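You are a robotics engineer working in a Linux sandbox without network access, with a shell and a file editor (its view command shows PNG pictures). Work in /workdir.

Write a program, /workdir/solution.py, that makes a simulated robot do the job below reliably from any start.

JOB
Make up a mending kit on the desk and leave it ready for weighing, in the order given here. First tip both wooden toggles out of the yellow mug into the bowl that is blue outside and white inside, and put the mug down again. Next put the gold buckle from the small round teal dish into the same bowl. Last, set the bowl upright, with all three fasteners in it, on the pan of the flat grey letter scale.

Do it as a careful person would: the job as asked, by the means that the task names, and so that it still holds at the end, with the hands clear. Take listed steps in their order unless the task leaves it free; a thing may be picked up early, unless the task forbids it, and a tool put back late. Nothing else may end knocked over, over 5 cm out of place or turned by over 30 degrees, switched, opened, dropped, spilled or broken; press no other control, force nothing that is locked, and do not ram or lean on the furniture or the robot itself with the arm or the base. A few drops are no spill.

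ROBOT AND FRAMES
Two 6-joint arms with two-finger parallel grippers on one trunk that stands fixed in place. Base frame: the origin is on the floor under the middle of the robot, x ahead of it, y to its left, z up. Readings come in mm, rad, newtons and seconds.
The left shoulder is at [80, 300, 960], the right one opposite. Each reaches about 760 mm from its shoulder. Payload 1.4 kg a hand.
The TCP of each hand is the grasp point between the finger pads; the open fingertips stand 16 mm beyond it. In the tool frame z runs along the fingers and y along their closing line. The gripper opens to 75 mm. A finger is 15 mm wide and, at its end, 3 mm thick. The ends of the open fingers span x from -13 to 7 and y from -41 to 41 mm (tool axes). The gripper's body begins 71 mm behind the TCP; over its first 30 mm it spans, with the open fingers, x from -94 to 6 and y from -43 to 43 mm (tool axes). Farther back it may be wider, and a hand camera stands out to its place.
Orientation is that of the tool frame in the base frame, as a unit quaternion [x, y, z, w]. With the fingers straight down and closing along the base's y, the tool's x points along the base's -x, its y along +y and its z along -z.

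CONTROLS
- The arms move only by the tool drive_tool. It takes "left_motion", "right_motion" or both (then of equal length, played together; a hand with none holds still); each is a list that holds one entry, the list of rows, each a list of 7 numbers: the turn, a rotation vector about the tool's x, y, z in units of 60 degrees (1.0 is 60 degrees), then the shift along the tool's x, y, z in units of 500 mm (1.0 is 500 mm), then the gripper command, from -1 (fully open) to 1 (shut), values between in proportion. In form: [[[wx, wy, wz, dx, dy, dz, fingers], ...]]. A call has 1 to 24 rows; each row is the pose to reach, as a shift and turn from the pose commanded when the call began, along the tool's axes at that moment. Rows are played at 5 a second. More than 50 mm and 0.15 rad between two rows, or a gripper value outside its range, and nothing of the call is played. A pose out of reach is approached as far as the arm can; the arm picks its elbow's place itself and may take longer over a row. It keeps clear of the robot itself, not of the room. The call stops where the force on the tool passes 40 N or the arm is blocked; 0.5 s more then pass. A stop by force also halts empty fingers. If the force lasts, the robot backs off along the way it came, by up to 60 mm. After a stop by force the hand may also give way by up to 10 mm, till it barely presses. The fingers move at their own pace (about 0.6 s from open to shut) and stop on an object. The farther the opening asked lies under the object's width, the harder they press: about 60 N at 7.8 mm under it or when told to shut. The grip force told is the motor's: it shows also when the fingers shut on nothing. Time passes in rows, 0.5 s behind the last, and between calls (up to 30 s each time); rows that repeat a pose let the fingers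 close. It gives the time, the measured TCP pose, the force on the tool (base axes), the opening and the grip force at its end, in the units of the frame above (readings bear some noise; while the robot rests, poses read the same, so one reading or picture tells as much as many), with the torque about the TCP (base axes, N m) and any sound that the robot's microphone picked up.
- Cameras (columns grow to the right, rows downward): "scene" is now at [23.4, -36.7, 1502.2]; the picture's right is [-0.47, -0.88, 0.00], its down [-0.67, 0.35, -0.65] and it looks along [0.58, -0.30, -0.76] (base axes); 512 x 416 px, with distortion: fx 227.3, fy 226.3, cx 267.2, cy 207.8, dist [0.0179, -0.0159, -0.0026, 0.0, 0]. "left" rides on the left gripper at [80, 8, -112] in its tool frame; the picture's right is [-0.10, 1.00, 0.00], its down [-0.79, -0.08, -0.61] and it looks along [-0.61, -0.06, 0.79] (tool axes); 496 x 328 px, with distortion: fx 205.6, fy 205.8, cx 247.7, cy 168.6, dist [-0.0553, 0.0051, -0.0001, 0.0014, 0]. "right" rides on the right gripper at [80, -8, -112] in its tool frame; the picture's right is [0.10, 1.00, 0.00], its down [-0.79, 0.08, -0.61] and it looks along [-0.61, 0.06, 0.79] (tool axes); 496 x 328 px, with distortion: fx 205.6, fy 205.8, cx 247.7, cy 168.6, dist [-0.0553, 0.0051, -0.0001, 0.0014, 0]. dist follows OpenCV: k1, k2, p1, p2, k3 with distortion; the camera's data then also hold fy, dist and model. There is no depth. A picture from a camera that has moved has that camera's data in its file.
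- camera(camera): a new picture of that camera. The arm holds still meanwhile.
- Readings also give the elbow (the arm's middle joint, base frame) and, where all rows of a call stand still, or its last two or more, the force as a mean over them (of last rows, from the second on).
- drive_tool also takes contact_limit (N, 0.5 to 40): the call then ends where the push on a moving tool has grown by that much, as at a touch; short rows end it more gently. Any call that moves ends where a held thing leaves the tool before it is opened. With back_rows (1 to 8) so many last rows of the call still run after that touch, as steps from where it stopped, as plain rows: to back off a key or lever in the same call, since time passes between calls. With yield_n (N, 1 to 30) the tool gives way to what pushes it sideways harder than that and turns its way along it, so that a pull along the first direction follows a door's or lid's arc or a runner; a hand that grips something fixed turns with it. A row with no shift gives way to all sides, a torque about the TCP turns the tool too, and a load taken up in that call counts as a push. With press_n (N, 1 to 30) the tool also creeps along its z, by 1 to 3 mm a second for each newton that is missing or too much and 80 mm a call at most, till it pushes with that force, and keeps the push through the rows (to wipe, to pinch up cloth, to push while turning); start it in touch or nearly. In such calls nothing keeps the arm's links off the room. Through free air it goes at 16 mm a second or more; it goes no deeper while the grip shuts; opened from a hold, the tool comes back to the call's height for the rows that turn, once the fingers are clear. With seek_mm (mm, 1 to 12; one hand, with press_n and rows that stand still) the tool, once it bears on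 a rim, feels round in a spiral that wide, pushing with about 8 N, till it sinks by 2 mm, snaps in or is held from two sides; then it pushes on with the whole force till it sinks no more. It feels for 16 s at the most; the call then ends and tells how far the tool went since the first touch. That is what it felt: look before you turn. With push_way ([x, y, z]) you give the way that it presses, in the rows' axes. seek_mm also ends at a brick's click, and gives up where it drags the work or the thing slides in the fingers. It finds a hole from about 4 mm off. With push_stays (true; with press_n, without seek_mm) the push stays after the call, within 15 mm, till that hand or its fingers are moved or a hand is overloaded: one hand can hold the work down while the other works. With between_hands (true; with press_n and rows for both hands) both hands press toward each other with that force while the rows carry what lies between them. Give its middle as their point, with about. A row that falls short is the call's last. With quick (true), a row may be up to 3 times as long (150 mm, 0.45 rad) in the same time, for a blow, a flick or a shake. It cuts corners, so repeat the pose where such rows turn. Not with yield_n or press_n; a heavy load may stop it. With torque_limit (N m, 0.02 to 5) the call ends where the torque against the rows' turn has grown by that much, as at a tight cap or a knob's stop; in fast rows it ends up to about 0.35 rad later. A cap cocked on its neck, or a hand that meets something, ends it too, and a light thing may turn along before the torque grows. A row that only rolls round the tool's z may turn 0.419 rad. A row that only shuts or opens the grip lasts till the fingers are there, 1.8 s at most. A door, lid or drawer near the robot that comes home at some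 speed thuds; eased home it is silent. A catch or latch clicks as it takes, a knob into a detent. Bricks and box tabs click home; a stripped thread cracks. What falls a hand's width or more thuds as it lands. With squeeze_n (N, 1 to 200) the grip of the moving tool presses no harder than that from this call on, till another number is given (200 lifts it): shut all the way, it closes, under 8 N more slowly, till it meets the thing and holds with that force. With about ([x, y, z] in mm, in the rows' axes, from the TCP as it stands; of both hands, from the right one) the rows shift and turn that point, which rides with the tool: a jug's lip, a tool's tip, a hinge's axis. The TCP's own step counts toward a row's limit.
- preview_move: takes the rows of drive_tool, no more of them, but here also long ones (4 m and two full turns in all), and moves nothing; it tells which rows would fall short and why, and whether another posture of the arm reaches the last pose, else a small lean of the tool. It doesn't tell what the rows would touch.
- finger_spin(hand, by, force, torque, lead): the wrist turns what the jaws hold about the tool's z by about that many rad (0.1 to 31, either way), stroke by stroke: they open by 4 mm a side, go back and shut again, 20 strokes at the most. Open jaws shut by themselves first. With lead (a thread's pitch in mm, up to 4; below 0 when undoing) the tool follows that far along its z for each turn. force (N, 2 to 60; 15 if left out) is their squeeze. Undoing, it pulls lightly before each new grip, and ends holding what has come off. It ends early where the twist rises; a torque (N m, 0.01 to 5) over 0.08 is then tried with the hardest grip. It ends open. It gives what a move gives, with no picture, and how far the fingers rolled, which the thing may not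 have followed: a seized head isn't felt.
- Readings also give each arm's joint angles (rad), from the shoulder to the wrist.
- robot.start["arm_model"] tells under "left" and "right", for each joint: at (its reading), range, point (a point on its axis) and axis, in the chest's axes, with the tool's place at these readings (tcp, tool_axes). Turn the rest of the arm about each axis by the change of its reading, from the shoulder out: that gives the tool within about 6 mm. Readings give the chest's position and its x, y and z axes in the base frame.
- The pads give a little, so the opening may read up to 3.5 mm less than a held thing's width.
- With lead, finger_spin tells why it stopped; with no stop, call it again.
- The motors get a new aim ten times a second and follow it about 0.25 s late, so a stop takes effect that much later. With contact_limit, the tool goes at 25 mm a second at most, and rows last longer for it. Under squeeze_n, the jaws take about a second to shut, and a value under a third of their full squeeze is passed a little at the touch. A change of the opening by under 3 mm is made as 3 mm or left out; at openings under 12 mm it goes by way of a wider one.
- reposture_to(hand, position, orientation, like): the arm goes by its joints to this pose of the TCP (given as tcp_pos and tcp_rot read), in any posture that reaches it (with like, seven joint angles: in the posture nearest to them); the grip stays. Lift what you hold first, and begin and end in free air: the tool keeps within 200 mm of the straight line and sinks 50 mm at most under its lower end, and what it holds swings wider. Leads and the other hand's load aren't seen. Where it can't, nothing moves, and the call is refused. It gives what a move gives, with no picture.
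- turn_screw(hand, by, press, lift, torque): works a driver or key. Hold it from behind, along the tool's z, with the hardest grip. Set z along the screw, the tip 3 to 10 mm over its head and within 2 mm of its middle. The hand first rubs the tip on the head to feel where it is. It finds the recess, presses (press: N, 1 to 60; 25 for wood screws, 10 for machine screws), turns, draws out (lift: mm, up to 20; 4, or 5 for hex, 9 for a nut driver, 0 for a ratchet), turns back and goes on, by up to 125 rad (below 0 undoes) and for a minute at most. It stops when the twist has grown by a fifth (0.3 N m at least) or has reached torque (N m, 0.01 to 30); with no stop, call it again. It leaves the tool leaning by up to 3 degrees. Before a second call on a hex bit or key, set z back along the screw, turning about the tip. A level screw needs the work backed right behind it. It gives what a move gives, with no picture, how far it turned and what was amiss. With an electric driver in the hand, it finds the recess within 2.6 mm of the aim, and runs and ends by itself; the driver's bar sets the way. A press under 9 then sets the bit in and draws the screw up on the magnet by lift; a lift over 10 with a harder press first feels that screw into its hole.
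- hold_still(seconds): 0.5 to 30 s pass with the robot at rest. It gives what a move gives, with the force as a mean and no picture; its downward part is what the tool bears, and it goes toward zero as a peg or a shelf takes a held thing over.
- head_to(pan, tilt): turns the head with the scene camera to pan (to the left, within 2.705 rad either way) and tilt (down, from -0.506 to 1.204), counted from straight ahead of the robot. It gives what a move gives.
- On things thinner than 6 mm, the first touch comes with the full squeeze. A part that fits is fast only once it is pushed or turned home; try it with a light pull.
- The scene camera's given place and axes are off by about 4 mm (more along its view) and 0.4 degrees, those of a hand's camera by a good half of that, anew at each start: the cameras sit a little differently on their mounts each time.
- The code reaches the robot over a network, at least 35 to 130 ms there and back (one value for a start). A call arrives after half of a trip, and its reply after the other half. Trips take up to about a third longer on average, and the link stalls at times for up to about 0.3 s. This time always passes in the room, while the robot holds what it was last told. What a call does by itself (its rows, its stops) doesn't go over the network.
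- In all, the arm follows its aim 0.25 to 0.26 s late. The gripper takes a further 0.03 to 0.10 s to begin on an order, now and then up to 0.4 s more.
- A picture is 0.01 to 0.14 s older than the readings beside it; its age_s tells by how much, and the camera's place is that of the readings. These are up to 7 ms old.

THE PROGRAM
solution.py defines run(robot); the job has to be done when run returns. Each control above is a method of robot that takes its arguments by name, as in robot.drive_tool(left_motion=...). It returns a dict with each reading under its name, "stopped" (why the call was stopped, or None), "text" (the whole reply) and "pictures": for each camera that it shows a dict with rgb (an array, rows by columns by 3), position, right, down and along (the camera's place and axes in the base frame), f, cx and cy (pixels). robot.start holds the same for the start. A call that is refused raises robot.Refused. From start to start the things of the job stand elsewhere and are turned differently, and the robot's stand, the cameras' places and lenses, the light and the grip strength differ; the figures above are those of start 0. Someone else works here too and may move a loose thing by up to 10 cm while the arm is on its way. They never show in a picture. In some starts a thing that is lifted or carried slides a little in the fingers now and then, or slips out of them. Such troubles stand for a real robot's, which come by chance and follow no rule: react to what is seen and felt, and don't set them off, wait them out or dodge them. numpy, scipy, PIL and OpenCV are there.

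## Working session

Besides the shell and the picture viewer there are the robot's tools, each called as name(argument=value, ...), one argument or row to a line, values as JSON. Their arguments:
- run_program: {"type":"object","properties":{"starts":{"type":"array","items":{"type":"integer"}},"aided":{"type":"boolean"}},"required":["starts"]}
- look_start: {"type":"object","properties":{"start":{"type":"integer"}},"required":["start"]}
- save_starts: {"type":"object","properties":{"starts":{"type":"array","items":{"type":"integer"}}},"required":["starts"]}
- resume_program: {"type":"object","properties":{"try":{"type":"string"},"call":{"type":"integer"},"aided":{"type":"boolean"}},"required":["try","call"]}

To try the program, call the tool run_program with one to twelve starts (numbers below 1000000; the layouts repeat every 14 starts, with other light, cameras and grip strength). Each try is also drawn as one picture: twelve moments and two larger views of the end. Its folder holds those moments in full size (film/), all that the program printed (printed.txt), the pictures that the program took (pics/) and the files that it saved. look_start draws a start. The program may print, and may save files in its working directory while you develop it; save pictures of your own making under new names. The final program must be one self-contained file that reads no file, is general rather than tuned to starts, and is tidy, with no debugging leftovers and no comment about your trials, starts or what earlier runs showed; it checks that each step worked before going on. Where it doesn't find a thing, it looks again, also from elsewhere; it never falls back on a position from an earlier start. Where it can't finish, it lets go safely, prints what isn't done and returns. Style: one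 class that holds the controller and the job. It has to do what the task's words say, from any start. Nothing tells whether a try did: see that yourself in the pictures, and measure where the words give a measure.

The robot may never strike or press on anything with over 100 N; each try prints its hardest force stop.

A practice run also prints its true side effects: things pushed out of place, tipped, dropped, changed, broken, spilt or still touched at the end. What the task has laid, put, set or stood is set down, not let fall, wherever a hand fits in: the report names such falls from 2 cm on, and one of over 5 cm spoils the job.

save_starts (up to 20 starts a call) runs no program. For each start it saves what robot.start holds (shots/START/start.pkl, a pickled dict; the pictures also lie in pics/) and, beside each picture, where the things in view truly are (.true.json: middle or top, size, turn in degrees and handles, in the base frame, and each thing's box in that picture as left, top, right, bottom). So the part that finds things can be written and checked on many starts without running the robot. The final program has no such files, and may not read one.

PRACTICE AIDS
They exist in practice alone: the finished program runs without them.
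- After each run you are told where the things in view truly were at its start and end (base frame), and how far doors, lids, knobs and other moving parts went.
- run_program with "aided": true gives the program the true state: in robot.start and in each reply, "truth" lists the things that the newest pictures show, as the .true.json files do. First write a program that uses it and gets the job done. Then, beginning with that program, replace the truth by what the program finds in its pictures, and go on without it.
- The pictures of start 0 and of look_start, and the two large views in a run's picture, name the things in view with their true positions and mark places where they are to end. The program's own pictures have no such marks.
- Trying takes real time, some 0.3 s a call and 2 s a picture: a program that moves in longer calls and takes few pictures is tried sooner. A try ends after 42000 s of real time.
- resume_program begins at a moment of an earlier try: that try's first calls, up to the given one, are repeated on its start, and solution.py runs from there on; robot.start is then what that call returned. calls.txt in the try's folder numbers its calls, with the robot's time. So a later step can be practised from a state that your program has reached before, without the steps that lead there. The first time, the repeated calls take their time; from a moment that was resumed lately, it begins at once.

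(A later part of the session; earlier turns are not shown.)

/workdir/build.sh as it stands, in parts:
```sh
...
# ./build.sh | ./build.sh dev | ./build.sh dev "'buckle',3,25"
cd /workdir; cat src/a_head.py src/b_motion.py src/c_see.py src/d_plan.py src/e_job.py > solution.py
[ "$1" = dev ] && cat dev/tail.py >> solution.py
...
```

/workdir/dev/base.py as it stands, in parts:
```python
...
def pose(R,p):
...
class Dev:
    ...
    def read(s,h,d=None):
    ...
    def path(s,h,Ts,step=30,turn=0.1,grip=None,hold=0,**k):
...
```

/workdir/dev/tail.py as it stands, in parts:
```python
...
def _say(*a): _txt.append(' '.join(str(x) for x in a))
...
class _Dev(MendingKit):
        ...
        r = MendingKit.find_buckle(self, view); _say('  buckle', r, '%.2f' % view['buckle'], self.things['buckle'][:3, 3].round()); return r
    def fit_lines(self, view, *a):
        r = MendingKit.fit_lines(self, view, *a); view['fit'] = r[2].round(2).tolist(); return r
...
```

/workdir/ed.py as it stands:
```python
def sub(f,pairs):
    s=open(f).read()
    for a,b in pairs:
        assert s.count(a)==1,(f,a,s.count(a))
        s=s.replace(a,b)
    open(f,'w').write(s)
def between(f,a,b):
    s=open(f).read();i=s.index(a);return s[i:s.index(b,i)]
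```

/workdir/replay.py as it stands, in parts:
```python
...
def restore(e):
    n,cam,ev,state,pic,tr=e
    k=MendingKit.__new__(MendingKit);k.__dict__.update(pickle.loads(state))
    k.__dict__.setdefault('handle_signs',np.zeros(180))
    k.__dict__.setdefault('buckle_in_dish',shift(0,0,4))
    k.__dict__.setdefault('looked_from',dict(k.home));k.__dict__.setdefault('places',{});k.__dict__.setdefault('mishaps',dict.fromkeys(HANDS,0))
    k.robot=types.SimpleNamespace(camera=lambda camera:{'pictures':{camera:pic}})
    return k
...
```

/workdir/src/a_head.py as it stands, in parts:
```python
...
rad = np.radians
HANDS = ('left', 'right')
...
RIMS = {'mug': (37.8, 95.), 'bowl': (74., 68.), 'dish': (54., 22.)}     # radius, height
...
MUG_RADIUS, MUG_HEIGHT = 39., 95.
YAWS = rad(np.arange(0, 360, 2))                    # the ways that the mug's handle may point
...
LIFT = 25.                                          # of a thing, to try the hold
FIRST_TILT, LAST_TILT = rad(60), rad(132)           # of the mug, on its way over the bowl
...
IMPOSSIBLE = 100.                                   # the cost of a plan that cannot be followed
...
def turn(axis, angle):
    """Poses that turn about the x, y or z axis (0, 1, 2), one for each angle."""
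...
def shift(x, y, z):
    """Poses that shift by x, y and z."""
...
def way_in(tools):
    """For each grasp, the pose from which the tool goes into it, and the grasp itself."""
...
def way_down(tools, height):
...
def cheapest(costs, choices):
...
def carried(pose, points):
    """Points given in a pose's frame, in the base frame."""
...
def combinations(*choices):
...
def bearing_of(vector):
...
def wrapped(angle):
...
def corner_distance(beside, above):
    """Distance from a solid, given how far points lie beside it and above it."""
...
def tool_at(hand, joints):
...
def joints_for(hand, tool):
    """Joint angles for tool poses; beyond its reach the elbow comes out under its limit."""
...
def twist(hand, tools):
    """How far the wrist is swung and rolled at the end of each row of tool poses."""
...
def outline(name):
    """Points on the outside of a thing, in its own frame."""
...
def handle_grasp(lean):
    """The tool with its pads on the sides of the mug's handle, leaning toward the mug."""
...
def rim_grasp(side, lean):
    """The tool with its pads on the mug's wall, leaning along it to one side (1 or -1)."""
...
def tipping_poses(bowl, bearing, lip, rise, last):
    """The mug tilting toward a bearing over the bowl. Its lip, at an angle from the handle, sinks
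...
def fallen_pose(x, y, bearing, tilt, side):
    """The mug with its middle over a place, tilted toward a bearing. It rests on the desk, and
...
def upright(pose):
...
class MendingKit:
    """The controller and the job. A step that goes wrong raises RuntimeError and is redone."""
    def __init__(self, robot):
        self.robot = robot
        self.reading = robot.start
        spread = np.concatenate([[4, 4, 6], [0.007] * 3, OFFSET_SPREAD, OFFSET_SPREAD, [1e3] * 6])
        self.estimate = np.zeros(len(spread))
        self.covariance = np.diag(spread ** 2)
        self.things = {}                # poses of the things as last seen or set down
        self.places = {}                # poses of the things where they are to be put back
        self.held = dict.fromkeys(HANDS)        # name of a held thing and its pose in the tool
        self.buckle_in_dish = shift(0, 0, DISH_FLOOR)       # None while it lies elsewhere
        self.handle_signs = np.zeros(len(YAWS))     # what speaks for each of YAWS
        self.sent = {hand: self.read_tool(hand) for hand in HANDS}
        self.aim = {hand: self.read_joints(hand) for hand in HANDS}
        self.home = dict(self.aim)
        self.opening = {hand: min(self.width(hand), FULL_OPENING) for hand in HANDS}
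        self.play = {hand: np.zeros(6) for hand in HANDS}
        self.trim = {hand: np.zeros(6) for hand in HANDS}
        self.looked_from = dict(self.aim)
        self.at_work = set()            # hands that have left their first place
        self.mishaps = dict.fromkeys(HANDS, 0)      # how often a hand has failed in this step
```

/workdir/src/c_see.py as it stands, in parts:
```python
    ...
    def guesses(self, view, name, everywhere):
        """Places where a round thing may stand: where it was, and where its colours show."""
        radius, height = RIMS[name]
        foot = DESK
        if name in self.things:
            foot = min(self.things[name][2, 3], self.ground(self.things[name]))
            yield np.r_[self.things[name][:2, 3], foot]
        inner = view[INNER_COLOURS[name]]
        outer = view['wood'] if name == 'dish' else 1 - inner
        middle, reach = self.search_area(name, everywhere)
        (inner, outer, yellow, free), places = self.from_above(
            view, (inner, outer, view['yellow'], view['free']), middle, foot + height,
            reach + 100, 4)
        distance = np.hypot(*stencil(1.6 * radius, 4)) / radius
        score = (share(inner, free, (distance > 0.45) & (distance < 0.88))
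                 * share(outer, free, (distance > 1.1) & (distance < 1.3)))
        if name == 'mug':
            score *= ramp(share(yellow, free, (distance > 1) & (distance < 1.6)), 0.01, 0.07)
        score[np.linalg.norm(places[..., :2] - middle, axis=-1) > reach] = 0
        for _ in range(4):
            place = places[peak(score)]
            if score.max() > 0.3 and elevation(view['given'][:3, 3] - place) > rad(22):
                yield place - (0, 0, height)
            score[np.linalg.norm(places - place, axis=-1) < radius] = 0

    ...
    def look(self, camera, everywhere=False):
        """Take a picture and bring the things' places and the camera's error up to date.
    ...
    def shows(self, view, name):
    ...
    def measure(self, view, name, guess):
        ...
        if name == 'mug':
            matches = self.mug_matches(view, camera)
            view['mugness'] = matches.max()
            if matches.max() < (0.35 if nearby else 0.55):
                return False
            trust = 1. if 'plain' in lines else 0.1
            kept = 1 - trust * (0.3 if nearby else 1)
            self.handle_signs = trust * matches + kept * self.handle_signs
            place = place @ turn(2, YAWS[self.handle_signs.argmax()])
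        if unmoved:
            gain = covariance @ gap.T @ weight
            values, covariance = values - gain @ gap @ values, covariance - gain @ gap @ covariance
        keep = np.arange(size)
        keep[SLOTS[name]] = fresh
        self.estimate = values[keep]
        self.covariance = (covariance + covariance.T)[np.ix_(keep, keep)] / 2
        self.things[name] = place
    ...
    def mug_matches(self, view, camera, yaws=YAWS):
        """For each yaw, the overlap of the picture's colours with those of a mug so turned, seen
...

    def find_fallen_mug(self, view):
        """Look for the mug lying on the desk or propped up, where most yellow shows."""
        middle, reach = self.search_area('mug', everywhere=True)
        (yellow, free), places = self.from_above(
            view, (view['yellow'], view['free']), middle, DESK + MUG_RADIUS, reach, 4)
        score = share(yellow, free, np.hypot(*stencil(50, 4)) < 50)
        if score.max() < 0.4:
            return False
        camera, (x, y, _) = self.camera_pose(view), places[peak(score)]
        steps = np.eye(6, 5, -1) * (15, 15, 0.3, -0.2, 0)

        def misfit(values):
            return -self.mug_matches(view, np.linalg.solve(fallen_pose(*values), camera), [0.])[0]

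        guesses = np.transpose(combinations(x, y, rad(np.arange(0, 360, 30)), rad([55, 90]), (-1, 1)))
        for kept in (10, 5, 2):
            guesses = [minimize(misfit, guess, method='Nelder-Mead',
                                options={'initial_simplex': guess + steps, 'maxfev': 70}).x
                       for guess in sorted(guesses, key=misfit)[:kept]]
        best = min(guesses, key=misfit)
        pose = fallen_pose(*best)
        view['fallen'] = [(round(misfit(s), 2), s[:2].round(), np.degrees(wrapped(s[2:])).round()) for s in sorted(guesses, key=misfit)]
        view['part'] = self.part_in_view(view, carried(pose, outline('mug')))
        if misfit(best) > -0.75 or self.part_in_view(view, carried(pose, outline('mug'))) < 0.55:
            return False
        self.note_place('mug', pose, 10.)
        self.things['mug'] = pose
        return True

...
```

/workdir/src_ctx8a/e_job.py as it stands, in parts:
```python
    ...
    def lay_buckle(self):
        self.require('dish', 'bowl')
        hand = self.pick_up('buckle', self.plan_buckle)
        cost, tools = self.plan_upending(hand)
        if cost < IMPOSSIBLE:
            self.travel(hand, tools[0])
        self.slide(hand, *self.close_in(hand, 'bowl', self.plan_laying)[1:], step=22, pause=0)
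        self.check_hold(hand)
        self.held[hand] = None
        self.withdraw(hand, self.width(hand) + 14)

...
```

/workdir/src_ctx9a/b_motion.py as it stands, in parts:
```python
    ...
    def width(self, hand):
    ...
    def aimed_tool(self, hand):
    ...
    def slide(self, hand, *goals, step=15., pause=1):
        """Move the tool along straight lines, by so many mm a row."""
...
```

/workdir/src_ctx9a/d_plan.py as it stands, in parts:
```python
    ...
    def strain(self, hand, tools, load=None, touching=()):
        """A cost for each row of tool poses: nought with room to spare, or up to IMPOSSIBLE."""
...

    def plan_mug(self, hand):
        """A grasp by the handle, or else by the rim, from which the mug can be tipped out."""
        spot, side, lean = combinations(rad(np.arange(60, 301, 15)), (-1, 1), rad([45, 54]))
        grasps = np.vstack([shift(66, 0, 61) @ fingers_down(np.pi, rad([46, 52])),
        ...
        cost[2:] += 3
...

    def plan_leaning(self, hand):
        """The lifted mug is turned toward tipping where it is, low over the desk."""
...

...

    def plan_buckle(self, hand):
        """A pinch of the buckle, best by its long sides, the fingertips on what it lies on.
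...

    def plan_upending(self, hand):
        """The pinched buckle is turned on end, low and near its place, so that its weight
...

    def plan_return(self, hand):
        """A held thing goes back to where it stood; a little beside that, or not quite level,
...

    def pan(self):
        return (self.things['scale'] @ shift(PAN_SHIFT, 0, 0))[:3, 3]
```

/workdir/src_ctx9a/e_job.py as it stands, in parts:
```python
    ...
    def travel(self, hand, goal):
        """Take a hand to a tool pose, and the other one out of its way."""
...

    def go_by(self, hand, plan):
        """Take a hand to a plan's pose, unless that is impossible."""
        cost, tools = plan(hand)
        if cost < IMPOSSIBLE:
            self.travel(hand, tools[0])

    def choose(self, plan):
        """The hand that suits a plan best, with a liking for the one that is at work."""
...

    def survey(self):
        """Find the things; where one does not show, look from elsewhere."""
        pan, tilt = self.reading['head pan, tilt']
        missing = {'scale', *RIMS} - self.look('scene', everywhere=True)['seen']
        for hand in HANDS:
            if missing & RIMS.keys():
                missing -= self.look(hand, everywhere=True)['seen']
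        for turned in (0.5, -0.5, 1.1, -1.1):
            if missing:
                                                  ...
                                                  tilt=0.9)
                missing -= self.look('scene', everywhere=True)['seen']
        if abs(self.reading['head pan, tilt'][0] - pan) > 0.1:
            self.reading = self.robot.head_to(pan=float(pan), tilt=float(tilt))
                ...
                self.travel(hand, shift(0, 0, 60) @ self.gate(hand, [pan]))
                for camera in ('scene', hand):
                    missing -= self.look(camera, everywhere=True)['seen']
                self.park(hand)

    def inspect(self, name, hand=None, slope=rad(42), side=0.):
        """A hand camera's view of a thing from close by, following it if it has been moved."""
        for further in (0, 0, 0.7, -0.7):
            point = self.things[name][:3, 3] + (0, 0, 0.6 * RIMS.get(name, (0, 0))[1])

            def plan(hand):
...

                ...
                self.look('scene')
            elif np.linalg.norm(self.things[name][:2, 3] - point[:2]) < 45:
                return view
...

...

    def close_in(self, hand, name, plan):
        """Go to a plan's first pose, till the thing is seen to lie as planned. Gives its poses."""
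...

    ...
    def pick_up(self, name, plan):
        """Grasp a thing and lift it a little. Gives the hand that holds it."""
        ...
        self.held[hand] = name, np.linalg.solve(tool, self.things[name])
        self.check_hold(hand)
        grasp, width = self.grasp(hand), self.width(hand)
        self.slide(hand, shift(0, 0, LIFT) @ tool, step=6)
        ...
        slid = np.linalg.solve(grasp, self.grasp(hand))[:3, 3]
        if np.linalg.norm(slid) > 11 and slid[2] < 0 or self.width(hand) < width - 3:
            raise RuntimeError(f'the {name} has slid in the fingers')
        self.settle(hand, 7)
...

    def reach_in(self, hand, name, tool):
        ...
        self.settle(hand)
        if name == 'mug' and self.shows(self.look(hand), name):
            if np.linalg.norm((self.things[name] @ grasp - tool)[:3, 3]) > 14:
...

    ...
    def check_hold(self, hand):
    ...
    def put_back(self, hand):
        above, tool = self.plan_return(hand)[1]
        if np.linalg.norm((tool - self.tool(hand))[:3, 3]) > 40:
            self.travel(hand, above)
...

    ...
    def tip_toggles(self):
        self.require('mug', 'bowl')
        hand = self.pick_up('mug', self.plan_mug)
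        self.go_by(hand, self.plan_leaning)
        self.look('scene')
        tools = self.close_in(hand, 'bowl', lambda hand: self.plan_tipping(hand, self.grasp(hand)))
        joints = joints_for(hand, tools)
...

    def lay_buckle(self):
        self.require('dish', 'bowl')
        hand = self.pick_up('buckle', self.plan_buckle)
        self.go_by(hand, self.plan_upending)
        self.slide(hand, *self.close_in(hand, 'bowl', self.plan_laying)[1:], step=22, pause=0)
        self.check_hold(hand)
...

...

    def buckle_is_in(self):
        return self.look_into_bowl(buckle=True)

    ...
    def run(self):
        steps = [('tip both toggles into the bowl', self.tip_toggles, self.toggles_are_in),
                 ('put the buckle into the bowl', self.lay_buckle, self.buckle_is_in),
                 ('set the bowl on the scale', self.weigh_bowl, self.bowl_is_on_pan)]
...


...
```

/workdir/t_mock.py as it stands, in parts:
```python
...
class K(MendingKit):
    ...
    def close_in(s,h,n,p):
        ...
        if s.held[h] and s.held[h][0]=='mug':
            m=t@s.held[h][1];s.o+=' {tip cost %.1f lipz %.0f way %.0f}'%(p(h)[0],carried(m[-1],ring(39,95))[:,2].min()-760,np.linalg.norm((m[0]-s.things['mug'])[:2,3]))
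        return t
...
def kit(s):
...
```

View /workdir/v/a.png

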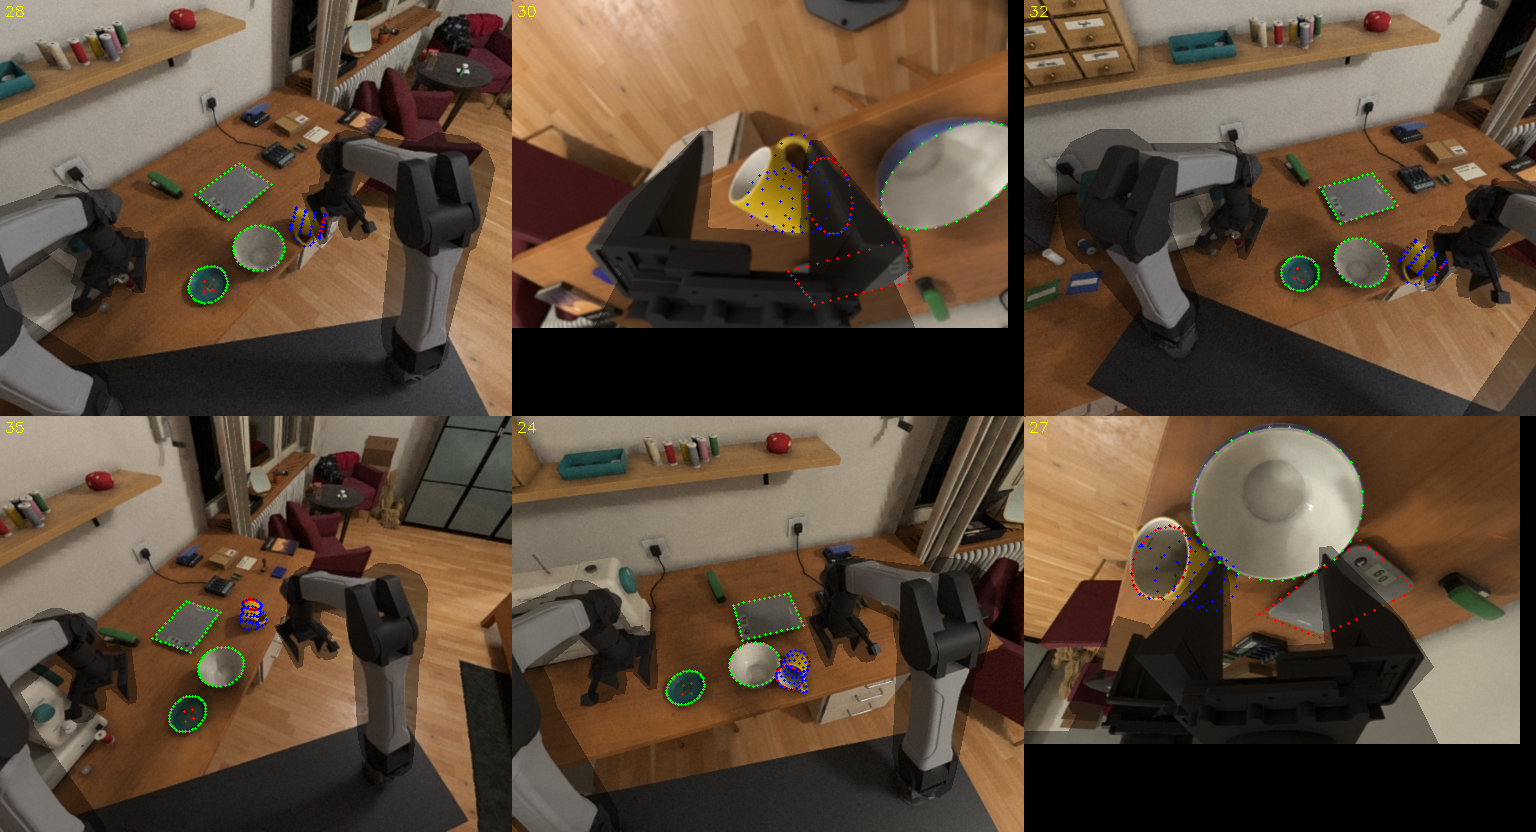

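```bash
cd /workdir && cat > t_tmp.py <<'E'
from ed import sub
sub('src/c_see.py',[("for kept in (10, 5, 2):","for kept in (48, 10, 3):"),("'maxfev': 70","'maxfev': 50"),
("""            return -self.mug_matches(view, np.linalg.solve(fallen_pose(*values), camera), [0.])[0]
""","""            pose = fallen_pose(*values)
            return 0.05 * pose[2, 2] - self.mug_matches(view, np.linalg.solve(pose, camera), [0])[0]
""")])
s=open('src/d_plan.py').read()
a=s.index('    def plan_mug');b=s.index('    def plan_buckle')
s=s[:a]+'''    def plan_handle(self, hand):
        """A grasp of the mug's handle from which the mug can be tipped out."""
        grasps = handle_grasp(rad([46, 52]))
        tools = self.things['mug'] @ way_in(grasps)
        return cheapest(self.strain(hand, tools, None, ['mug']) + 0.3 * twist(hand, tools)
                        + [self.plan_tipping(hand, grasp)[0] for grasp in grasps], tools)

    def plan_rim(self, hand):
        """A grasp of the mug's rim from which the mug can be stood with its handle at hand."""
        spot, side, lean = combinations(rad(np.arange(60, 301, 15)), (-1, 1), rad([15, 30, 42, 50]))
        grasps = turn(2, spot) @ rim_grasp(side, lean)
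        tools = self.things['mug'] @ way_in(grasps)
        cost = self.strain(hand, tools, None, ['mug']) + 0.3 * twist(hand, tools) + 2 * lean ** 2
        total = np.full(len(cost), IMPOSSIBLE)
        for i in np.argsort(cost)[:10]:
            if cost[i] < total.min():
                total[i] = cost[i] + self.plan_return(hand, ('mug', np.linalg.inv(grasps[i])))[0]
        return cheapest(total, tools)

    def plan_tipping(self, hand, grasp):
        """Tipping the mug over the bowl, as far as the wrist allows, toward whichever bearing."""
        bearing, lip, rise, short = combinations(
            rad(np.arange(0, 360, 10)), rad(np.arange(150, 211, 15)), (0, 17, 34), rad([0, 5, 10]))
        ways = np.array([bearing, lip, rise, LAST_TILT - short])[..., None]
        tools = tipping_poses(self.things['bowl'], *ways) @ grasp
        load = 'mug', np.linalg.inv(grasp)
        joints = joints_for(hand, tools[:, ::3])
        standing = joints_for(hand, self.things['mug'] @ grasp)
        halfway = tool_at(hand, (joints[:, 0] + standing) / 2) @ load[1]
        way = np.linalg.norm((tools[:, 0] @ load[1] - self.things['mug'])[:, :2, 3], axis=1)
        return cheapest(self.strain(hand, tools[:, ::3], load, ['bowl'])
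                        + rise / 25 + way / 140 + short / rad(2.5)
                        + 0.3 * np.linalg.norm(joints[:, 0] - standing, axis=1)
                        + 0.3 * (np.diff(joints, axis=1) ** 2).sum((1, 2))
                        + IMPOSSIBLE * (halfway[:, 2, 2] < np.cos(FIRST_TILT)), tools)

'''+s[b:]
a=s.index('    def plan_return');b=s.index('    def pan(')
s=s[:a]+'''    def plan_return(self, hand, load):
        """A load goes to its place; a little beside that, or not quite level, if room is lacking.
        A mug that is held by its rim is turned so that its handle can be taken."""
        name, grasp = load[0], np.linalg.inv(load[1])
        by_rim = name == 'mug' and abs(bearing_of(grasp[:, 3])) > rad(30)
        x, y, yaw, cant = combinations(*[np.arange(-30, 31, 15.)] * 2, YAWS[::4] if by_rim else 0,
                                       rad(np.arange(-16, 17, 8)))
        places = shift(x, y, 0) @ self.places.get(name, self.things[name]) @ turn(2, yaw)
        tools = places @ grasp @ turn(1, cant)
        lowest = carried(tools @ load[1], outline(name))[..., 2].min(1)
        tools = way_down(shift(0, 0, places[:, 2, 3] - lowest) @ tools, 25)
        under = ['desk', 'scale'] + ['dish'] * (name == 'buckle')
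        cost = self.strain(hand, tools, load, under)
        if by_rim:
            handle, good = handle_grasp(rad(52)), cost < IMPOSSIBLE
            cost[good] += np.minimum(8, 2 * self.strain(
                hand, way_in(places[good] @ handle), (name, np.linalg.inv(handle)), under))
        return cheapest(cost + np.hypot(x, y) / 12 + (cant / rad(10)) ** 2
                        + 0.2 * np.abs(wrapped(yaw)), tools)

'''+s[b:]
open('src/d_plan.py','w').write(s)
sub('src/d_plan.py',[('''            if name == 'mug':
                gaps.append(corner_distance(np.maximum(np.abs(x - 56) - 20, np.abs(y) - 8), z - 84))
''','''            if name == 'mug':
                z = np.maximum(z, MUG_HEIGHT - z)
                gaps.append(corner_distance(np.maximum(np.abs(x - 56) - 20, np.abs(y) - 8), z - 84))
''')])
sub('src/e_job.py',[
('''        above, tool = self.plan_return(hand)[1]
        if''','''        above, tool = self.plan_return(hand, self.held[hand])[1]
        if'''),
("            above, tool = self.plan_return(hand)[1]","            above, tool = self.plan_return(hand, self.held[hand])[1]"),
('''        hand = self.pick_up('mug', self.plan_mug)
        self.go_by(hand, self.plan_leaning)
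        self.look('scene')
''','''        if not (upright(self.things['mug']) and self.is_possible(self.plan_handle)):
            self.put_back(self.pick_up('mug', self.plan_rim))
        hand = self.pick_up('mug', self.plan_handle)
        self.slide(hand, shift(0, 0, RIMS['bowl'][1] + 10 - LIFT) @ self.aimed_tool(hand), pause=0)
'''),
('''    def go_by(self, hand, plan):
        """Take a hand to a plan's pose, unless that is impossible."""
        cost, tools = plan(hand)
        if cost < IMPOSSIBLE:
            self.travel(hand, tools[0])

''','''    def is_possible(self, plan):
        return any(plan(hand)[0] < IMPOSSIBLE for hand in HANDS)

'''),
('''        self.go_by(hand, self.plan_upending)
''','''        cost, tools = self.plan_upending(hand)
        if cost < IMPOSSIBLE:
            self.travel(hand, tools[0])
'''),
('''        if np.linalg.norm(slid) > 11 and slid[2] < 0 or self.width(hand) < width - 3:
''','''        narrowed = name == 'buckle' and self.width(hand) < width - 3
        if narrowed or np.linalg.norm(slid) > 11 and slid[2] < 0:
'''),
('''        self.check_hold(hand)
        grasp, width''','''        self.places.setdefault(name, self.things[name])
        self.check_hold(hand)
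        grasp, width'''),
])
E
python t_tmp.py; python t_fall.py 023_start128 032_start175 032_start178 | cut -c1-80
python - <<'E'
import re
s=open('/workdir/t_mock.py').read()
a=s.index('    def plan_leaning');b=s.index('    def close_in')
open('/workdir/t_mock.py','w').write(s[:a]+s[b:].replace("{tip cost %.1f lipz","{tip cost %.1f tilt %.0f lipz").replace("(p(h)[0],carried","(p(h)[0],np.degrees(np.arccos(m[-1][2,2])),carried"))
E
python t_mock.py 2>&1 | grep -v "stands on" | sed 's/ buckle:.*\] / ... /' | cut -c1-250
```

```text
023_start128 28 scene  True 1.6s -0.86[ 478. -217.][-116.  151.  -57.] -0.86[ 47
023_start128 29 left  False 0.0s   89 part 0.00
023_start128 30 right  True 1.9s -0.92[ 473. -216.][-117.   94.  -57.] -0.92[ 47
023_start128 32 scene  True 1.7s -0.85[ 481. -214.][-114.   99.  -57.] -0.85[ 47
023_start128 34 scene  True 1.6s -0.87[ 484. -210.][-115.   98.  -57.] -0.87[ 48
023_start128 36 scene  False 1.7s -0.88[ 485. -212.][-113.   89.  -57.] -0.88[ 4
023_start128 38 scene  True 1.7s -0.89[ 484. -211.][-116.   90.  -57.] -0.89[ 48
023_start128 42 scene  True 1.7s -0.85[ 485. -212.][-117.   89.  -57.] -0.85[ 48
023_start128 43 left  True 1.7s -0.79[ 486. -238.][-157.  101.   57.] -0.79[ 491
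023_start128 48 scene  True 1.7s -0.87[ 487. -211.][-116.   94.  -57.] -0.87[ 48
023_start128 49 right  True 1.9s -0.93[ 481. -219.][-117.   87.  -57.] -0.78[ 48
023_start128 54 right  False 2.0s -0.95[ 474. -216.][-121.   82.  -57.] -0.95[ 4
023_start128 56 right  False 0.0s   89 part 0.00
023_start128 58 right  True 1.9s -0.92[ 479. -215.][-116.   89.  -57.] -0.92[ 47
023_start128 60 right  False 2.0s -0.98[ 477. -218.][-119.   99.   57.] -0.98[ 4
023_start128 61 scene  False 1.6s -0.75[ 483. -211.][-114.   91.  -57.] -0.75[ 4
032_start175 35 scene  True 1.5s -0.86[ 670. -139.][-21.  78. -57.] -0.86[ 670. 
032_start175 38 left  False 0.0s   89 part 0.00
032_start178 24 scene  True 1.6s -0.85[ 395. -124.][149.  62.  57.] -0.85[ 395. 
032_start178 27 left  True 1.8s -0.85[ 417. -150.][154.  67.  57.] -0.84[ 416. -
0  [22,25] [28,24] mug:right [16,21,z109,n16] {tip cost 2.3 tilt 132 lipz 60 way 88} [13,21,z108,n17] [21,23] [24,22] [37,18] ... 89 458 2.0s
1  [22,18] [24,18] mug:right [13,16,z105,n18] {tip cost 3.3 tilt 132 lipz 60 way 73} [12,16,z106,n18] [17,16] [27,16] [26,14] ... 90 462 1.9s
2  [22,21] [25,21] mug:right [10,15,z101,n19] {tip cost 3.6 tilt 132 lipz 60 way 112} [13,15,z101,n19] [17,19] [33,15] [38,15] ... 96 504 2.0s
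3  [21,27] [25,15] mug:right [9,6,z100,n24] {tip cost 3.7 tilt 132 lipz 60 way 99} [21,6,z100,n24] [16,11] [36,11] [32,17] ... 93 513 1.8s
4  [22,6] [27,8] mug:left [17,9] [23,9] mug:left [15,11,z120,n14] {tip cost 4.0 tilt 132 lipz 60 way 220} [-51,-2,z122,n26] [-19,0] [25,8] [40,8] ... 121 684 5.4s
5  [22,16] [26,16] mug:right [16,10,z109,n18] {tip cost 2.6 tilt 132 lipz 60 way 92} [13,10,z106,n18] [21,18] [24,18] [23,15] ... 93 463 1.8s
6  [50,7] [26,7] mug:left [16,9,z105,n16] {tip cost 3.0 tilt 132 lipz 60 way 91} [12,9,z105,n16] [20,10] [22,10] [35,9] ... 100 501 1.8s
7  [59,8] [32,8] mug:right [16,11,z110,n18] {tip cost 3.4 tilt 132 lipz 60 way 118} [12,11,z100,n18] [20,11] [35,11] [38,15] ... 101 509 1.9s
8  [22,19] [25,19] mug:right [9,14,z101,n19] {tip cost 2.9 tilt 132 lipz 60 way 54} [13,14,z106,n19] [17,16] [28,16] [32,16] ... 94 475 1.8s
9  [21,7] [23,7] mug:right [16,12,z109,n17] {tip cost 2.5 tilt 132 lipz 60 way 68} [12,11,z105,n17] [17,12] [25,12] [32,10] ... 95 487 1.7s
10  [25,22] [27,6] mug:right [8,11,z101,n26] {tip cost 4.0 tilt 132 lipz 60 way 128} [20,8,z106,n26] [19,6] [21,13] [40,7] ... 93 547 2.1s
11  [22,20] [27,20] mug:right [16,22,z109,n16] {tip cost 2.8 tilt 132 lipz 60 way 98} [13,22,z108,n17] [20,20] [24,20] [18,17] ... 85 440 1.7s
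12  [59,8] [32,8] mug:right [16,12,z109,n16] {tip cost 3.7 tilt 132 lipz 77 way 52} [12,12,z110,n15] [16,6] [36,6] [37,17] ... 95 469 1.3s
13  [45,13] [29,13] mug:left [15,14,z105,n16] {tip cost 2.9 tilt 132 lipz 60 way 117} [12,14,z100,n17] [17,9] [25,9] [34,19] ... 95 507 1.6s
```

```bash
cd /workdir && cat > t_tmp.py <<'E'
from ed import sub
sub('src/a_head.py',[("        self.places = {}                # poses of the things where they are to be put back\n","        self.mug_place = None           # where the mug was last seen standing\n")])
sub('src/c_see.py',[("            place = place @ turn(2, YAWS[self.handle_signs.argmax()])","            place = self.mug_place = place @ turn(2, YAWS[self.handle_signs.argmax()])"),
("        if score.max() < 0.4:\n","        if self.mug_place is None or score.max() < 0.4:\n")])
sub('src/d_plan.py',[('''        by_rim = name == 'mug' and abs(bearing_of(grasp[:, 3])) > rad(30)
        x, y, yaw, cant = combinations(*[np.arange(-30, 31, 15.)] * 2, YAWS[::4] if by_rim else 0,
                                       rad(np.arange(-16, 17, 8)))
        places = shift(x, y, 0) @ self.places.get(name, self.things[name]) @ turn(2, yaw)
''','''        x, y, yaw, cant = combinations(*[np.arange(-30, 31, 15.)] * 2, wrapped(YAWS[::5]),
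                                       rad(np.arange(-16, 17, 8)))
        place = self.things[name] if upright(self.things[name]) else self.mug_place
        places = shift(x, y, 0) @ place @ turn(2, yaw)
'''),
("        if by_rim:\n","        if name == 'mug' and abs(bearing_of(grasp[:, 3])) > rad(30):\n"),
('''(cant / rad(10)) ** 2
                        + 0.2 * np.abs(wrapped(yaw)), tools)''','''(cant / rad(8)) ** 2 + abs(yaw), tools)''')])
sub('src/e_job.py',[("        self.places.setdefault(name, self.things[name])\n",""),
('''        missing = {'scale', *RIMS} - self.look('scene', everywhere=True)['seen']
        for hand in HANDS:
            if missing & RIMS.keys():
                missing -= self.look(hand, everywhere=True)['seen']
''','''        missing = self.not_shown('scene', {'scale', *RIMS})
        for hand in HANDS:
            if missing & RIMS.keys():
                missing = self.not_shown(hand, missing)
'''),
("                missing -= self.look('scene', everywhere=True)['seen']\n","                missing = self.not_shown('scene', missing)\n"),
('''                for camera in ('scene', hand):
                    missing -= self.look(camera, everywhere=True)['seen']
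''','''                missing = self.not_shown(hand, self.not_shown('scene', missing))
'''),
('''    def survey(self):''','''    def not_shown(self, camera, names):
        view = self.look(camera, everywhere=True)
        return {name for name in names if not self.shows(view, name)}

    def survey(self):'''),
('''            point = self.things[name][:3, 3] + (0, 0, 0.6 * RIMS.get(name, (0, 0))[1])
''','''            point = self.middle(name)
'''),
("np.linalg.norm(self.things[name][:2, 3] - point[:2]) < 45","np.linalg.norm(self.middle(name) - point) < 45"),
('''    def inspect(self''','''    def middle(self, name):
        return (self.things[name] @ shift(0, 0, 0.6 * RIMS.get(name, (0, 0))[1]))[:3, 3]

    def inspect(self'''),
("        if name == 'mug' and self.shows(self.look(hand), name):","        if name == 'mug' and name in self.look(hand)['seen']:"),
('''    def lay_buckle(self):''','''    def right_mug(self):
        if not upright(self.things['mug']):
            self.put_back(self.pick_up('mug', self.plan_rim))

    def lay_buckle(self):'''),
('''    def buckle_is_in(self):''','''    def mug_stands(self):
        if not self.shows(self.look('scene'), 'mug'):
            self.inspect('mug')
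        return upright(self.things['mug'])

    def buckle_is_in(self):'''),
('''                 ('put the buckle''','''                 ('stand the mug on the desk', self.right_mug, self.mug_stands),
                 ('put the buckle'''),
])
E
python t_tmp.py
python t_mock.py 2>&1 | grep -v "stands on" | sed 's/ buckle:.*\] / ... /' | cut -c1-250 | sed -n '1p;4,5p'
cat > t_lie.py <<'E'
from t_mock import *
tot=n=0
for s in (0,2,3,4,6,7,13):
    k=kit(s);M=k.mug_place=k.things['mug'];B=k.things['bowl'];u=bearing_of(B[:,3]-M[:,3]);o=f'{s:2d} '
    t0=time.time()
    for b in range(0,360,30):
      for side in(-1,1):
        k.things['mug']=fallen_pose(*M[:2,3],u+rad(b),rad(90),side)
        c=[k.plan_rim(h)[0] for h in HANDS];o+='%s'%('-' if min(c)>=100 else 'LR'[np.argmin(c)] if min(c)<12 else 'lr'[np.argmin(c)]);tot+=min(c)<100;n+=1
      o+=' '
    print(o,'%.2fs'%((time.time()-t0)/48))
print(tot/n)
E
python t_lie.py
```

```text
0  [22,25] [28,24] mug:right [16,21,z109,n16] {tip cost 2.3 tilt 132 lipz 60 way 88} [13,21,z108,n17] [21,23] [24,22] [37,18] ... 89 458 2.0s
3  [21,27] [25,15] mug:right [9,6,z100,n24] {tip cost 3.7 tilt 132 lipz 60 way 99} [21,6,z100,n24] [16,11] [36,11] [32,17] ... 93 513 1.8s
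4  [22,6] [27,8] mug:left [17,9] [23,9] mug:left [15,11,z120,n14] {tip cost 4.0 tilt 132 lipz 60 way 220} [15,12,z117,n15] [27,16] [25,8] [40,8] ... 114 609 4.5s
 0 -- -R -R Rr RR Rr -- -- -- -- rR -R  0.06s
 2 -- rR RR Rr RR Rr -- -- -- -- ll RR  0.06s
 3 -- RR rl rr Rr RR RR -- -- -- -- --  0.08s
 4 -- -- Ll -l -- -- -- -- -- LL LL --  0.03s
 6 -- -- LR Ll -r RR RR -- -- -- -- --  0.07s
 7 -- rR RR Rr Rr -- -- -- -- -- ll --  0.03s
13 -- RR RR Ll Ll RR RR RR -- -- -- --  0.11s
0.4583333333333333
```

```bash
cd /workdir
sed -i "s/k.__dict__.setdefault('places',{});/k.__dict__.setdefault('mug_place',np.eye(4));/" replay.py
python - <<'E'
import sys;sys.path.insert(0,'/workdir')
from ed import sub
sub('/workdir/dev/tail.py',[("    def fit_lines(self, view, *a):","""    def find_fallen_mug(self, view):
        r = MendingKit.find_fallen_mug(self, view)
        if 'fallen' in view: _say('  FALLEN', self.robot.n, view['name'], r, ' '.join(f'{a:.2f}{b}{c}' for a, b, c in view['fallen'][:1]), '%.2f' % view['part'], [(t['centre'], t['tilt']) for t in self.robot.truth or [] if t['name'] == 'mug'])
        return r
    def fit_lines(self, view, *a):""")])
E
cat odd.sh dev/drop.py build.sh; ./build.sh dev
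```

```text
#!/bin/bash
# only the unusual lines of dev logs
for d in runs/$1*; do [ -f $d/log.txt ] || continue; echo "== $d $(grep END $d/log.txt)"; awk '/^PICK/{first=1} /INHAND/{if(first){first=0;next}} /INHAND|MOVED|STOP|LET GO|SOUND|buckle False/{print} /GAUGE.*\[0\.[0-5][0-9]*\]/{print} /contents/{c=c" "$2$3} END{print "  contents" c}' $d/log.txt | cut -c1-150; done


# ---- dev only: lets a thing fall once, to exercise the recovery
class _Dev(_Dev):
    _rows = 0; _dropped = False
    def follow(self, hand, path, pause=1):
        if not self._dropped and self.held[hand] and self.held[hand][0] == _DROP[0]:
            seed = int(self.robot.start['pictures']['scene']['rgb'].sum())
            at = np.random.default_rng(seed).integers(*_DROP[1:]) - self._rows
            self._rows += len(path)
            if at < len(path):
                self._dropped = True
                MendingKit.follow(self, hand, path[:max(at, 1)])
                P = self.held_pose(hand)
                print('DROP', _DROP[0], 'row', self._rows - len(path) + at, P[:3, 3].round(), 'tilt %.0f' % np.degrees(np.arccos(P[2, 2])))
                MendingKit.fingers(self, hand, 45, 4)
                raise RuntimeError('test drop')
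        MendingKit.follow(self, hand, path, pause)
#!/bin/bash
# ./build.sh | ./build.sh dev | ./build.sh dev "'buckle',3,25"
cd /workdir; cat src/a_head.py src/b_motion.py src/c_see.py src/d_plan.py src/e_job.py > solution.py
[ "$1" = dev ] && cat dev/tail.py >> solution.py
[ -n "$2" ] && cat dev/drop.py >> solution.py && echo "_DROP = ($2)" >> solution.py
python3 -c "import ast;ast.parse(open('/workdir/solution.py').read())" && wc -l solution.py
1649 solution.py
```

run_program(
  starts=[186,200,214,181],
  aided=true,
)

```text
start 186: the program ran to its end; ended at 421 s after 288 calls; force stops 0; side effects: none; picture: runs/034_start186/film.png
truly, at the start (base frame, mm): mug middle [669.0, 262.0, 807.0], turned -89.0 degrees; cereal bowl middle [490.0, 250.0, 794.0], turned 135.0 degrees; belt buckle middle [268.0, 271.0, 766.0], turned -89.0 degrees; letter scale pan top [581.0, 488.0, 778.0], turned -89.0 degrees; trinket dish middle [268.0, 271.0, 771.0], turned -89.0 degrees; stitch selector middle [97.0, 483.0, 965.0], turned to 0.0 degrees (shut 0.0, open 70.0); handwheel middle [164.0, 559.0, 975.0], turned to -0.0 degrees (shut 0.0, open 360.0); letter scale tare button middle [479.0, 431.0, 779.0], slid to -0.0 (shut 0.0, open 2.0); sewing machine middle [-43.0, 554.0, 926.0], turned 1.0 degrees; letter scale middle [564.0, 488.0, 769.0], turned -89.0 degrees; stapler middle [399.0, 684.0, 776.0], turned -79.0 degrees; stapler arm middle [399.0, 683.0, 801.0], turned to -0.0 degrees (shut 0.0, open 9.0)
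truly, at the end (base frame, mm): mug middle [660.0, 266.0, 807.0], turned -128.0 degrees; cereal bowl middle [595.0, 486.0, 812.0], turned -157.0 degrees; wooden toggle middle [588.0, 505.0, 791.0], turned -135.0 degrees; wooden toggle middle [604.0, 489.0, 791.0], turned -144.0 degrees; belt buckle middle [620.0, 492.0, 799.0], turned 10.0 degrees; letter scale pan top [581.0, 488.0, 778.0], turned -89.0 degrees; letter scale middle [564.0, 488.0, 769.0], turned -89.0 degrees; battery charger middle [823.0, 499.0, 776.0], turned 1.0 degrees; stapler arm middle [399.0, 683.0, 801.0], turned to -0.0 degrees (shut 0.0, open 9.0); stapler middle [399.0, 684.0, 776.0], turned -79.0 degrees; battery charger cord middle [795.0, 737.0, 772.0]; flat battery middle [919.0, 466.0, 766.0], turned -85.0 degrees; flat battery middle [947.0, 466.0, 766.0], turned -94.0 degrees; trinket dish middle [268.0, 271.0, 771.0], turned -89.0 degrees; handwheel middle [164.0, 559.0, 975.0], turned to -0.0 degrees (shut 0.0, open 360.0); battery charger plug middle [795.0, 881.0, 870.0], turned 1.0 degrees
truly, parts that move: stitch selector turns from 0 (shut) to 70 (open) degrees: 0 at the start, 0 to 0 on the way, 0 at the end; handwheel turns from 0 (shut) to 360 (open) degrees: -0 at the start, -0 to -0 on the way, -0 at the end; letter scale tare button slides from 0 (shut) to 2 (open) mm: -0 at the start, -0 to -0 on the way, -0 at the end; stapler arm turns from 0 (shut) to 9 (open) degrees: -0 at the start, -0 to -0 on the way, -0 at the end; charger contact 1 slides from 0 (shut) to 4 (open) mm: -0 at the start, -0 to -0 on the way, -0 at the end; charger contact 2 slides from 0 (shut) to 4 (open) mm: -0 at the start, -0 to -0 on the way, -0 at the end; charger contact 3 slides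 from 0 (shut) to 4 (open) mm: -0 at the start, -0 to -0 on the way, -0 at the end; charger contact 4 slides from 0 (shut) to 4 (open) mm: -0 at the start, -0 to -0 on the way, -0 at the end
Trouble: the left hand cannot get at the mug
Trouble: the left hand cannot get at the mug
Trouble: the left hand cannot get at the mug
Trouble: the left hand cannot get at the mug
The mending kit stands on the scale.

start 200: the program ran to its end; ended at 257 s after 159 calls; force stops 0; side effects: none; picture: runs/034_start200/film.png
truly, at the start (base frame, mm): mug middle [669.0, 262.0, 807.0], turned -89.0 degrees; cereal bowl middle [490.0, 250.0, 794.0], turned 135.0 degrees; belt buckle middle [268.0, 271.0, 766.0], turned -89.0 degrees; letter scale pan top [581.0, 488.0, 778.0], turned -89.0 degrees; trinket dish middle [268.0, 271.0, 771.0], turned -89.0 degrees; stitch selector middle [97.0, 483.0, 965.0], turned to 0.0 degrees (shut 0.0, open 70.0); handwheel middle [164.0, 559.0, 975.0], turned to -0.0 degrees (shut 0.0, open 360.0); letter scale tare button middle [479.0, 431.0, 779.0], slid to -0.0 (shut 0.0, open 2.0); winder spindle middle [92.0, 557.0, 1033.0], turned to 0.0 degrees (shut 0.0, open 360.0); sewing machine middle [-43.0, 554.0, 926.0], turned 1.0 degrees; letter scale middle [564.0, 488.0, 769.0], turned -89.0 degrees; stapler middle [399.0, 684.0, 776.0], turned -79.0 degrees; stapler arm middle [399.0, 683.0, 801.0], turned to -0.0 degrees (shut 0.0, open 9.0)
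truly, at the end (base frame, mm): mug middle [664.0, 288.0, 807.0], turned -143.0 degrees; cereal bowl middle [589.0, 488.0, 812.0], turned -153.0 degrees; wooden toggle middle [587.0, 473.0, 791.0], turned -66.0 degrees; wooden toggle middle [570.0, 485.0, 791.0], turned 93.0 degrees; belt buckle middle [603.0, 493.0, 788.0], turned 18.0 degrees; letter scale pan top [581.0, 488.0, 778.0], turned -89.0 degrees; letter scale middle [564.0, 488.0, 769.0], turned -89.0 degrees; letter scale tare button middle [479.0, 431.0, 779.0], slid to -0.0 (shut 0.0, open 2.0); stapler arm middle [399.0, 683.0, 801.0], turned to -0.0 degrees (shut 0.0, open 9.0); stapler middle [399.0, 684.0, 776.0], turned -79.0 degrees; battery charger middle [823.0, 499.0, 776.0], turned 1.0 degrees; trinket dish middle [271.0, 274.0, 771.0], turned -89.0 degrees; handwheel middle [164.0, 559.0, 975.0], turned to -0.0 degrees (shut 0.0, open 360.0); battery charger cord middle [795.0, 737.0, 772.0]; thread spool middle [427.0, 732.0, 1227.0], turned -9.0 degrees; flat battery middle [919.0, 466.0, 766.0], turned -85.0 degrees
truly, parts that move: stitch selector turns from 0 (shut) to 70 (open) degrees: 0 at the start, 0 to 0 on the way, 0 at the end; handwheel turns from 0 (shut) to 360 (open) degrees: -0 at the start, -0 to -0 on the way, -0 at the end; letter scale tare button slides from 0 (shut) to 2 (open) mm: -0 at the start, -0 to -0 on the way, -0 at the end; winder spindle turns from 0 (shut) to 360 (open) degrees: 0 at the start, 0 to 0 on the way, 0 at the end; stapler arm turns from 0 (shut) to 9 (open) degrees: -0 at the start, -0 to -0 on the way, -0 at the end; charger contact 1 slides from 0 (shut) to 4 (open) mm: -0 at the start, -0 to -0 on the way, -0 at the end; charger contact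 2 slides from 0 (shut) to 4 (open) mm: -0 at the start, -0 to -0 on the way, -0 at the end; charger contact 3 slides from 0 (shut) to 4 (open) mm: -0 at the start, -0 to -0 on the way, -0 at the end
Trouble: the left hand cannot get at the mug
The mending kit stands on the scale.

start 214: the program ran to its end; ended at 177 s after 113 calls; force stops 0; side effects: none; picture: runs/034_start214/film.png
truly, at the start (base frame, mm): mug middle [669.0, 262.0, 807.0], turned -89.0 degrees; cereal bowl middle [490.0, 250.0, 794.0], turned 135.0 degrees; belt buckle middle [268.0, 271.0, 766.0], turned -89.0 degrees; letter scale pan top [581.0, 488.0, 778.0], turned -89.0 degrees; trinket dish middle [268.0, 271.0, 771.0], turned -89.0 degrees; stitch selector middle [97.0, 483.0, 965.0], turned to 0.0 degrees (shut 0.0, open 70.0); handwheel middle [164.0, 559.0, 975.0], turned to -0.0 degrees (shut 0.0, open 360.0); letter scale tare button middle [479.0, 431.0, 779.0], slid to -0.0 (shut 0.0, open 2.0); winder spindle middle [92.0, 557.0, 1033.0], turned to 0.0 degrees (shut 0.0, open 360.0); sewing machine middle [-43.0, 554.0, 926.0], turned 1.0 degrees; letter scale middle [564.0, 488.0, 769.0], turned -89.0 degrees; stapler middle [399.0, 684.0, 776.0], turned -79.0 degrees; stapler arm middle [399.0, 683.0, 801.0], turned to -0.0 degrees (shut 0.0, open 9.0)
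truly, at the end (base frame, mm): mug middle [674.0, 270.0, 807.0], turned -131.0 degrees; cereal bowl middle [591.0, 489.0, 812.0], turned -159.0 degrees; wooden toggle middle [594.0, 502.0, 791.0], turned -61.0 degrees; wooden toggle middle [584.0, 486.0, 791.0], turned 125.0 degrees; belt buckle middle [609.0, 489.0, 795.0], turned 1.0 degrees; letter scale pan top [581.0, 488.0, 778.0], turned -89.0 degrees; letter scale middle [564.0, 488.0, 769.0], turned -89.0 degrees; letter scale tare button middle [479.0, 431.0, 779.0], slid to -0.0 (shut 0.0, open 2.0); stapler arm middle [399.0, 683.0, 801.0], turned to -0.0 degrees (shut 0.0, open 9.0); stapler middle [399.0, 684.0, 776.0], turned -79.0 degrees; battery charger middle [823.0, 499.0, 776.0], turned 1.0 degrees; trinket dish middle [268.0, 273.0, 771.0], turned -88.0 degrees; handwheel middle [164.0, 559.0, 975.0], turned to -0.0 degrees (shut 0.0, open 360.0); battery charger cord middle [795.0, 737.0, 772.0]; flat battery middle [919.0, 466.0, 766.0], turned -85.0 degrees; thread spool middle [427.0, 732.0, 1227.0], turned -9.0 degrees
truly, parts that move: stitch selector turns from 0 (shut) to 70 (open) degrees: 0 at the start, 0 to 0 on the way, 0 at the end; handwheel turns from 0 (shut) to 360 (open) degrees: -0 at the start, -0 to -0 on the way, -0 at the end; letter scale tare button slides from 0 (shut) to 2 (open) mm: -0 at the start, -0 to -0 on the way, -0 at the end; winder spindle turns from 0 (shut) to 360 (open) degrees: 0 at the start, 0 to 0 on the way, 0 at the end; stapler arm turns from 0 (shut) to 9 (open) degrees: -0 at the start, -0 to -0 on the way, -0 at the end; charger contact 1 slides from 0 (shut) to 4 (open) mm: -0 at the start, -0 to -0 on the way, -0 at the end; charger contact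 2 slides from 0 (shut) to 4 (open) mm: -0 at the start, -0 to -0 on the way, -0 at the end; charger contact 3 slides from 0 (shut) to 4 (open) mm: -0 at the start, -0 to -0 on the way, -0 at the end
The mending kit stands on the scale.

start 181: the program ran to its end; ended at 159 s after 103 calls; force stops 0; side effects: none; picture: runs/034_start181/film.png
truly, at the start (base frame, mm): mug middle [461.0, -151.0, 807.0], turned 177.0 degrees; cereal bowl middle [494.0, 90.0, 794.0], turned -84.0 degrees; belt buckle middle [502.0, 247.0, 766.0], turned 177.0 degrees; letter scale pan top [693.0, -82.0, 778.0], turned 177.0 degrees; trinket dish middle [502.0, 247.0, 771.0], turned 177.0 degrees; ink pad middle [457.0, -531.0, 766.0], turned -93.0 degrees; rubber stamp middle [537.0, -536.0, 794.0], turned -93.0 degrees; thread spool middle [680.0, 387.0, 787.0], turned -141.0 degrees; battery charger middle [684.0, -324.0, 776.0], turned -93.0 degrees; charger contact 1 middle [715.0, -293.0, 790.0], slid to -0.0 (shut 0.0, open 4.0); sewing machine switch middle [711.0, 371.0, 795.0], turned to -0.0 degrees (shut 0.0, open 20.0); stitch selector middle [727.0, 402.0, 965.0], turned to 0.0 degrees (shut 0.0, open 70.0); payment slip middle [645.0, -562.0, 760.0], turned -93.0 degrees; letter scale tare button middle [644.0, 25.0, 779.0], slid to -0.0 (shut 0.0, open 2.0); letter scale middle [694.0, -64.0, 769.0], turned 177.0 degrees; handwheel middle [797.0, 328.0, 975.0], turned to -0.0 degrees (shut 0.0, open 360.0)
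truly, at the end (base frame, mm): mug middle [452.0, -147.0, 807.0], turned 174.0 degrees; cereal bowl middle [698.0, -81.0, 812.0], turned -136.0 degrees; wooden toggle middle [725.0, -79.0, 794.0], turned -85.0 degrees; wooden toggle middle [688.0, -69.0, 791.0], turned -38.0 degrees; belt buckle middle [700.0, -97.0, 788.0], turned 25.0 degrees; letter scale pan top [693.0, -82.0, 778.0], turned 177.0 degrees; trinket dish middle [502.0, 247.0, 771.0], turned 177.0 degrees; letter scale middle [694.0, -64.0, 769.0], turned 177.0 degrees; letter scale tare button middle [644.0, 25.0, 779.0], slid to -0.0 (shut 0.0, open 2.0); charger contact 1 middle [715.0, -293.0, 790.0], slid to -0.0 (shut 0.0, open 4.0); battery charger middle [684.0, -324.0, 776.0], turned -93.0 degrees; thread spool middle [680.0, 387.0, 787.0], turned -141.0 degrees; sewing machine switch middle [711.0, 371.0, 795.0], turned to -0.0 degrees (shut 0.0, open 20.0); flat battery middle [644.0, -417.0, 766.0], turned -180.0 degrees; sewing speed dial middle [726.0, 402.0, 875.0], turned to 0.0 degrees (shut 0.0, open 70.0); stapler arm middle [902.0, 84.0, 801.0], turned to -0.0 degrees (shut 0.0, open 9.0)
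truly, parts that move: charger contact 1 slides from 0 (shut) to 4 (open) mm: -0 at the start, -0 to -0 on the way, -0 at the end; sewing machine switch turns from 0 (shut) to 20 (open) degrees: -0 at the start, -0 to -0 on the way, -0 at the end; stitch selector turns from 0 (shut) to 70 (open) degrees: 0 at the start, 0 to 0 on the way, 0 at the end; letter scale tare button slides from 0 (shut) to 2 (open) mm: -0 at the start, -0 to -0 on the way, -0 at the end; handwheel turns from 0 (shut) to 360 (open) degrees: -0 at the start, -0 to -0 on the way, -0 at the end; paper chest top drawer slides from 0 (shut) to 472 (open) mm: 0 at the start, 0 to 0 on the way, 0 at the end; charger contact 2 slides from 0 (shut) to 4 (open) mm: -0 at the start, -0 to -0 on the way, -0 at the end; sewing speed dial turns from 0 (shut) to 70 (open) degrees: 0 at the start, 0 to 0 on the way, 0 at the end
The mending kit stands on the scale.
```

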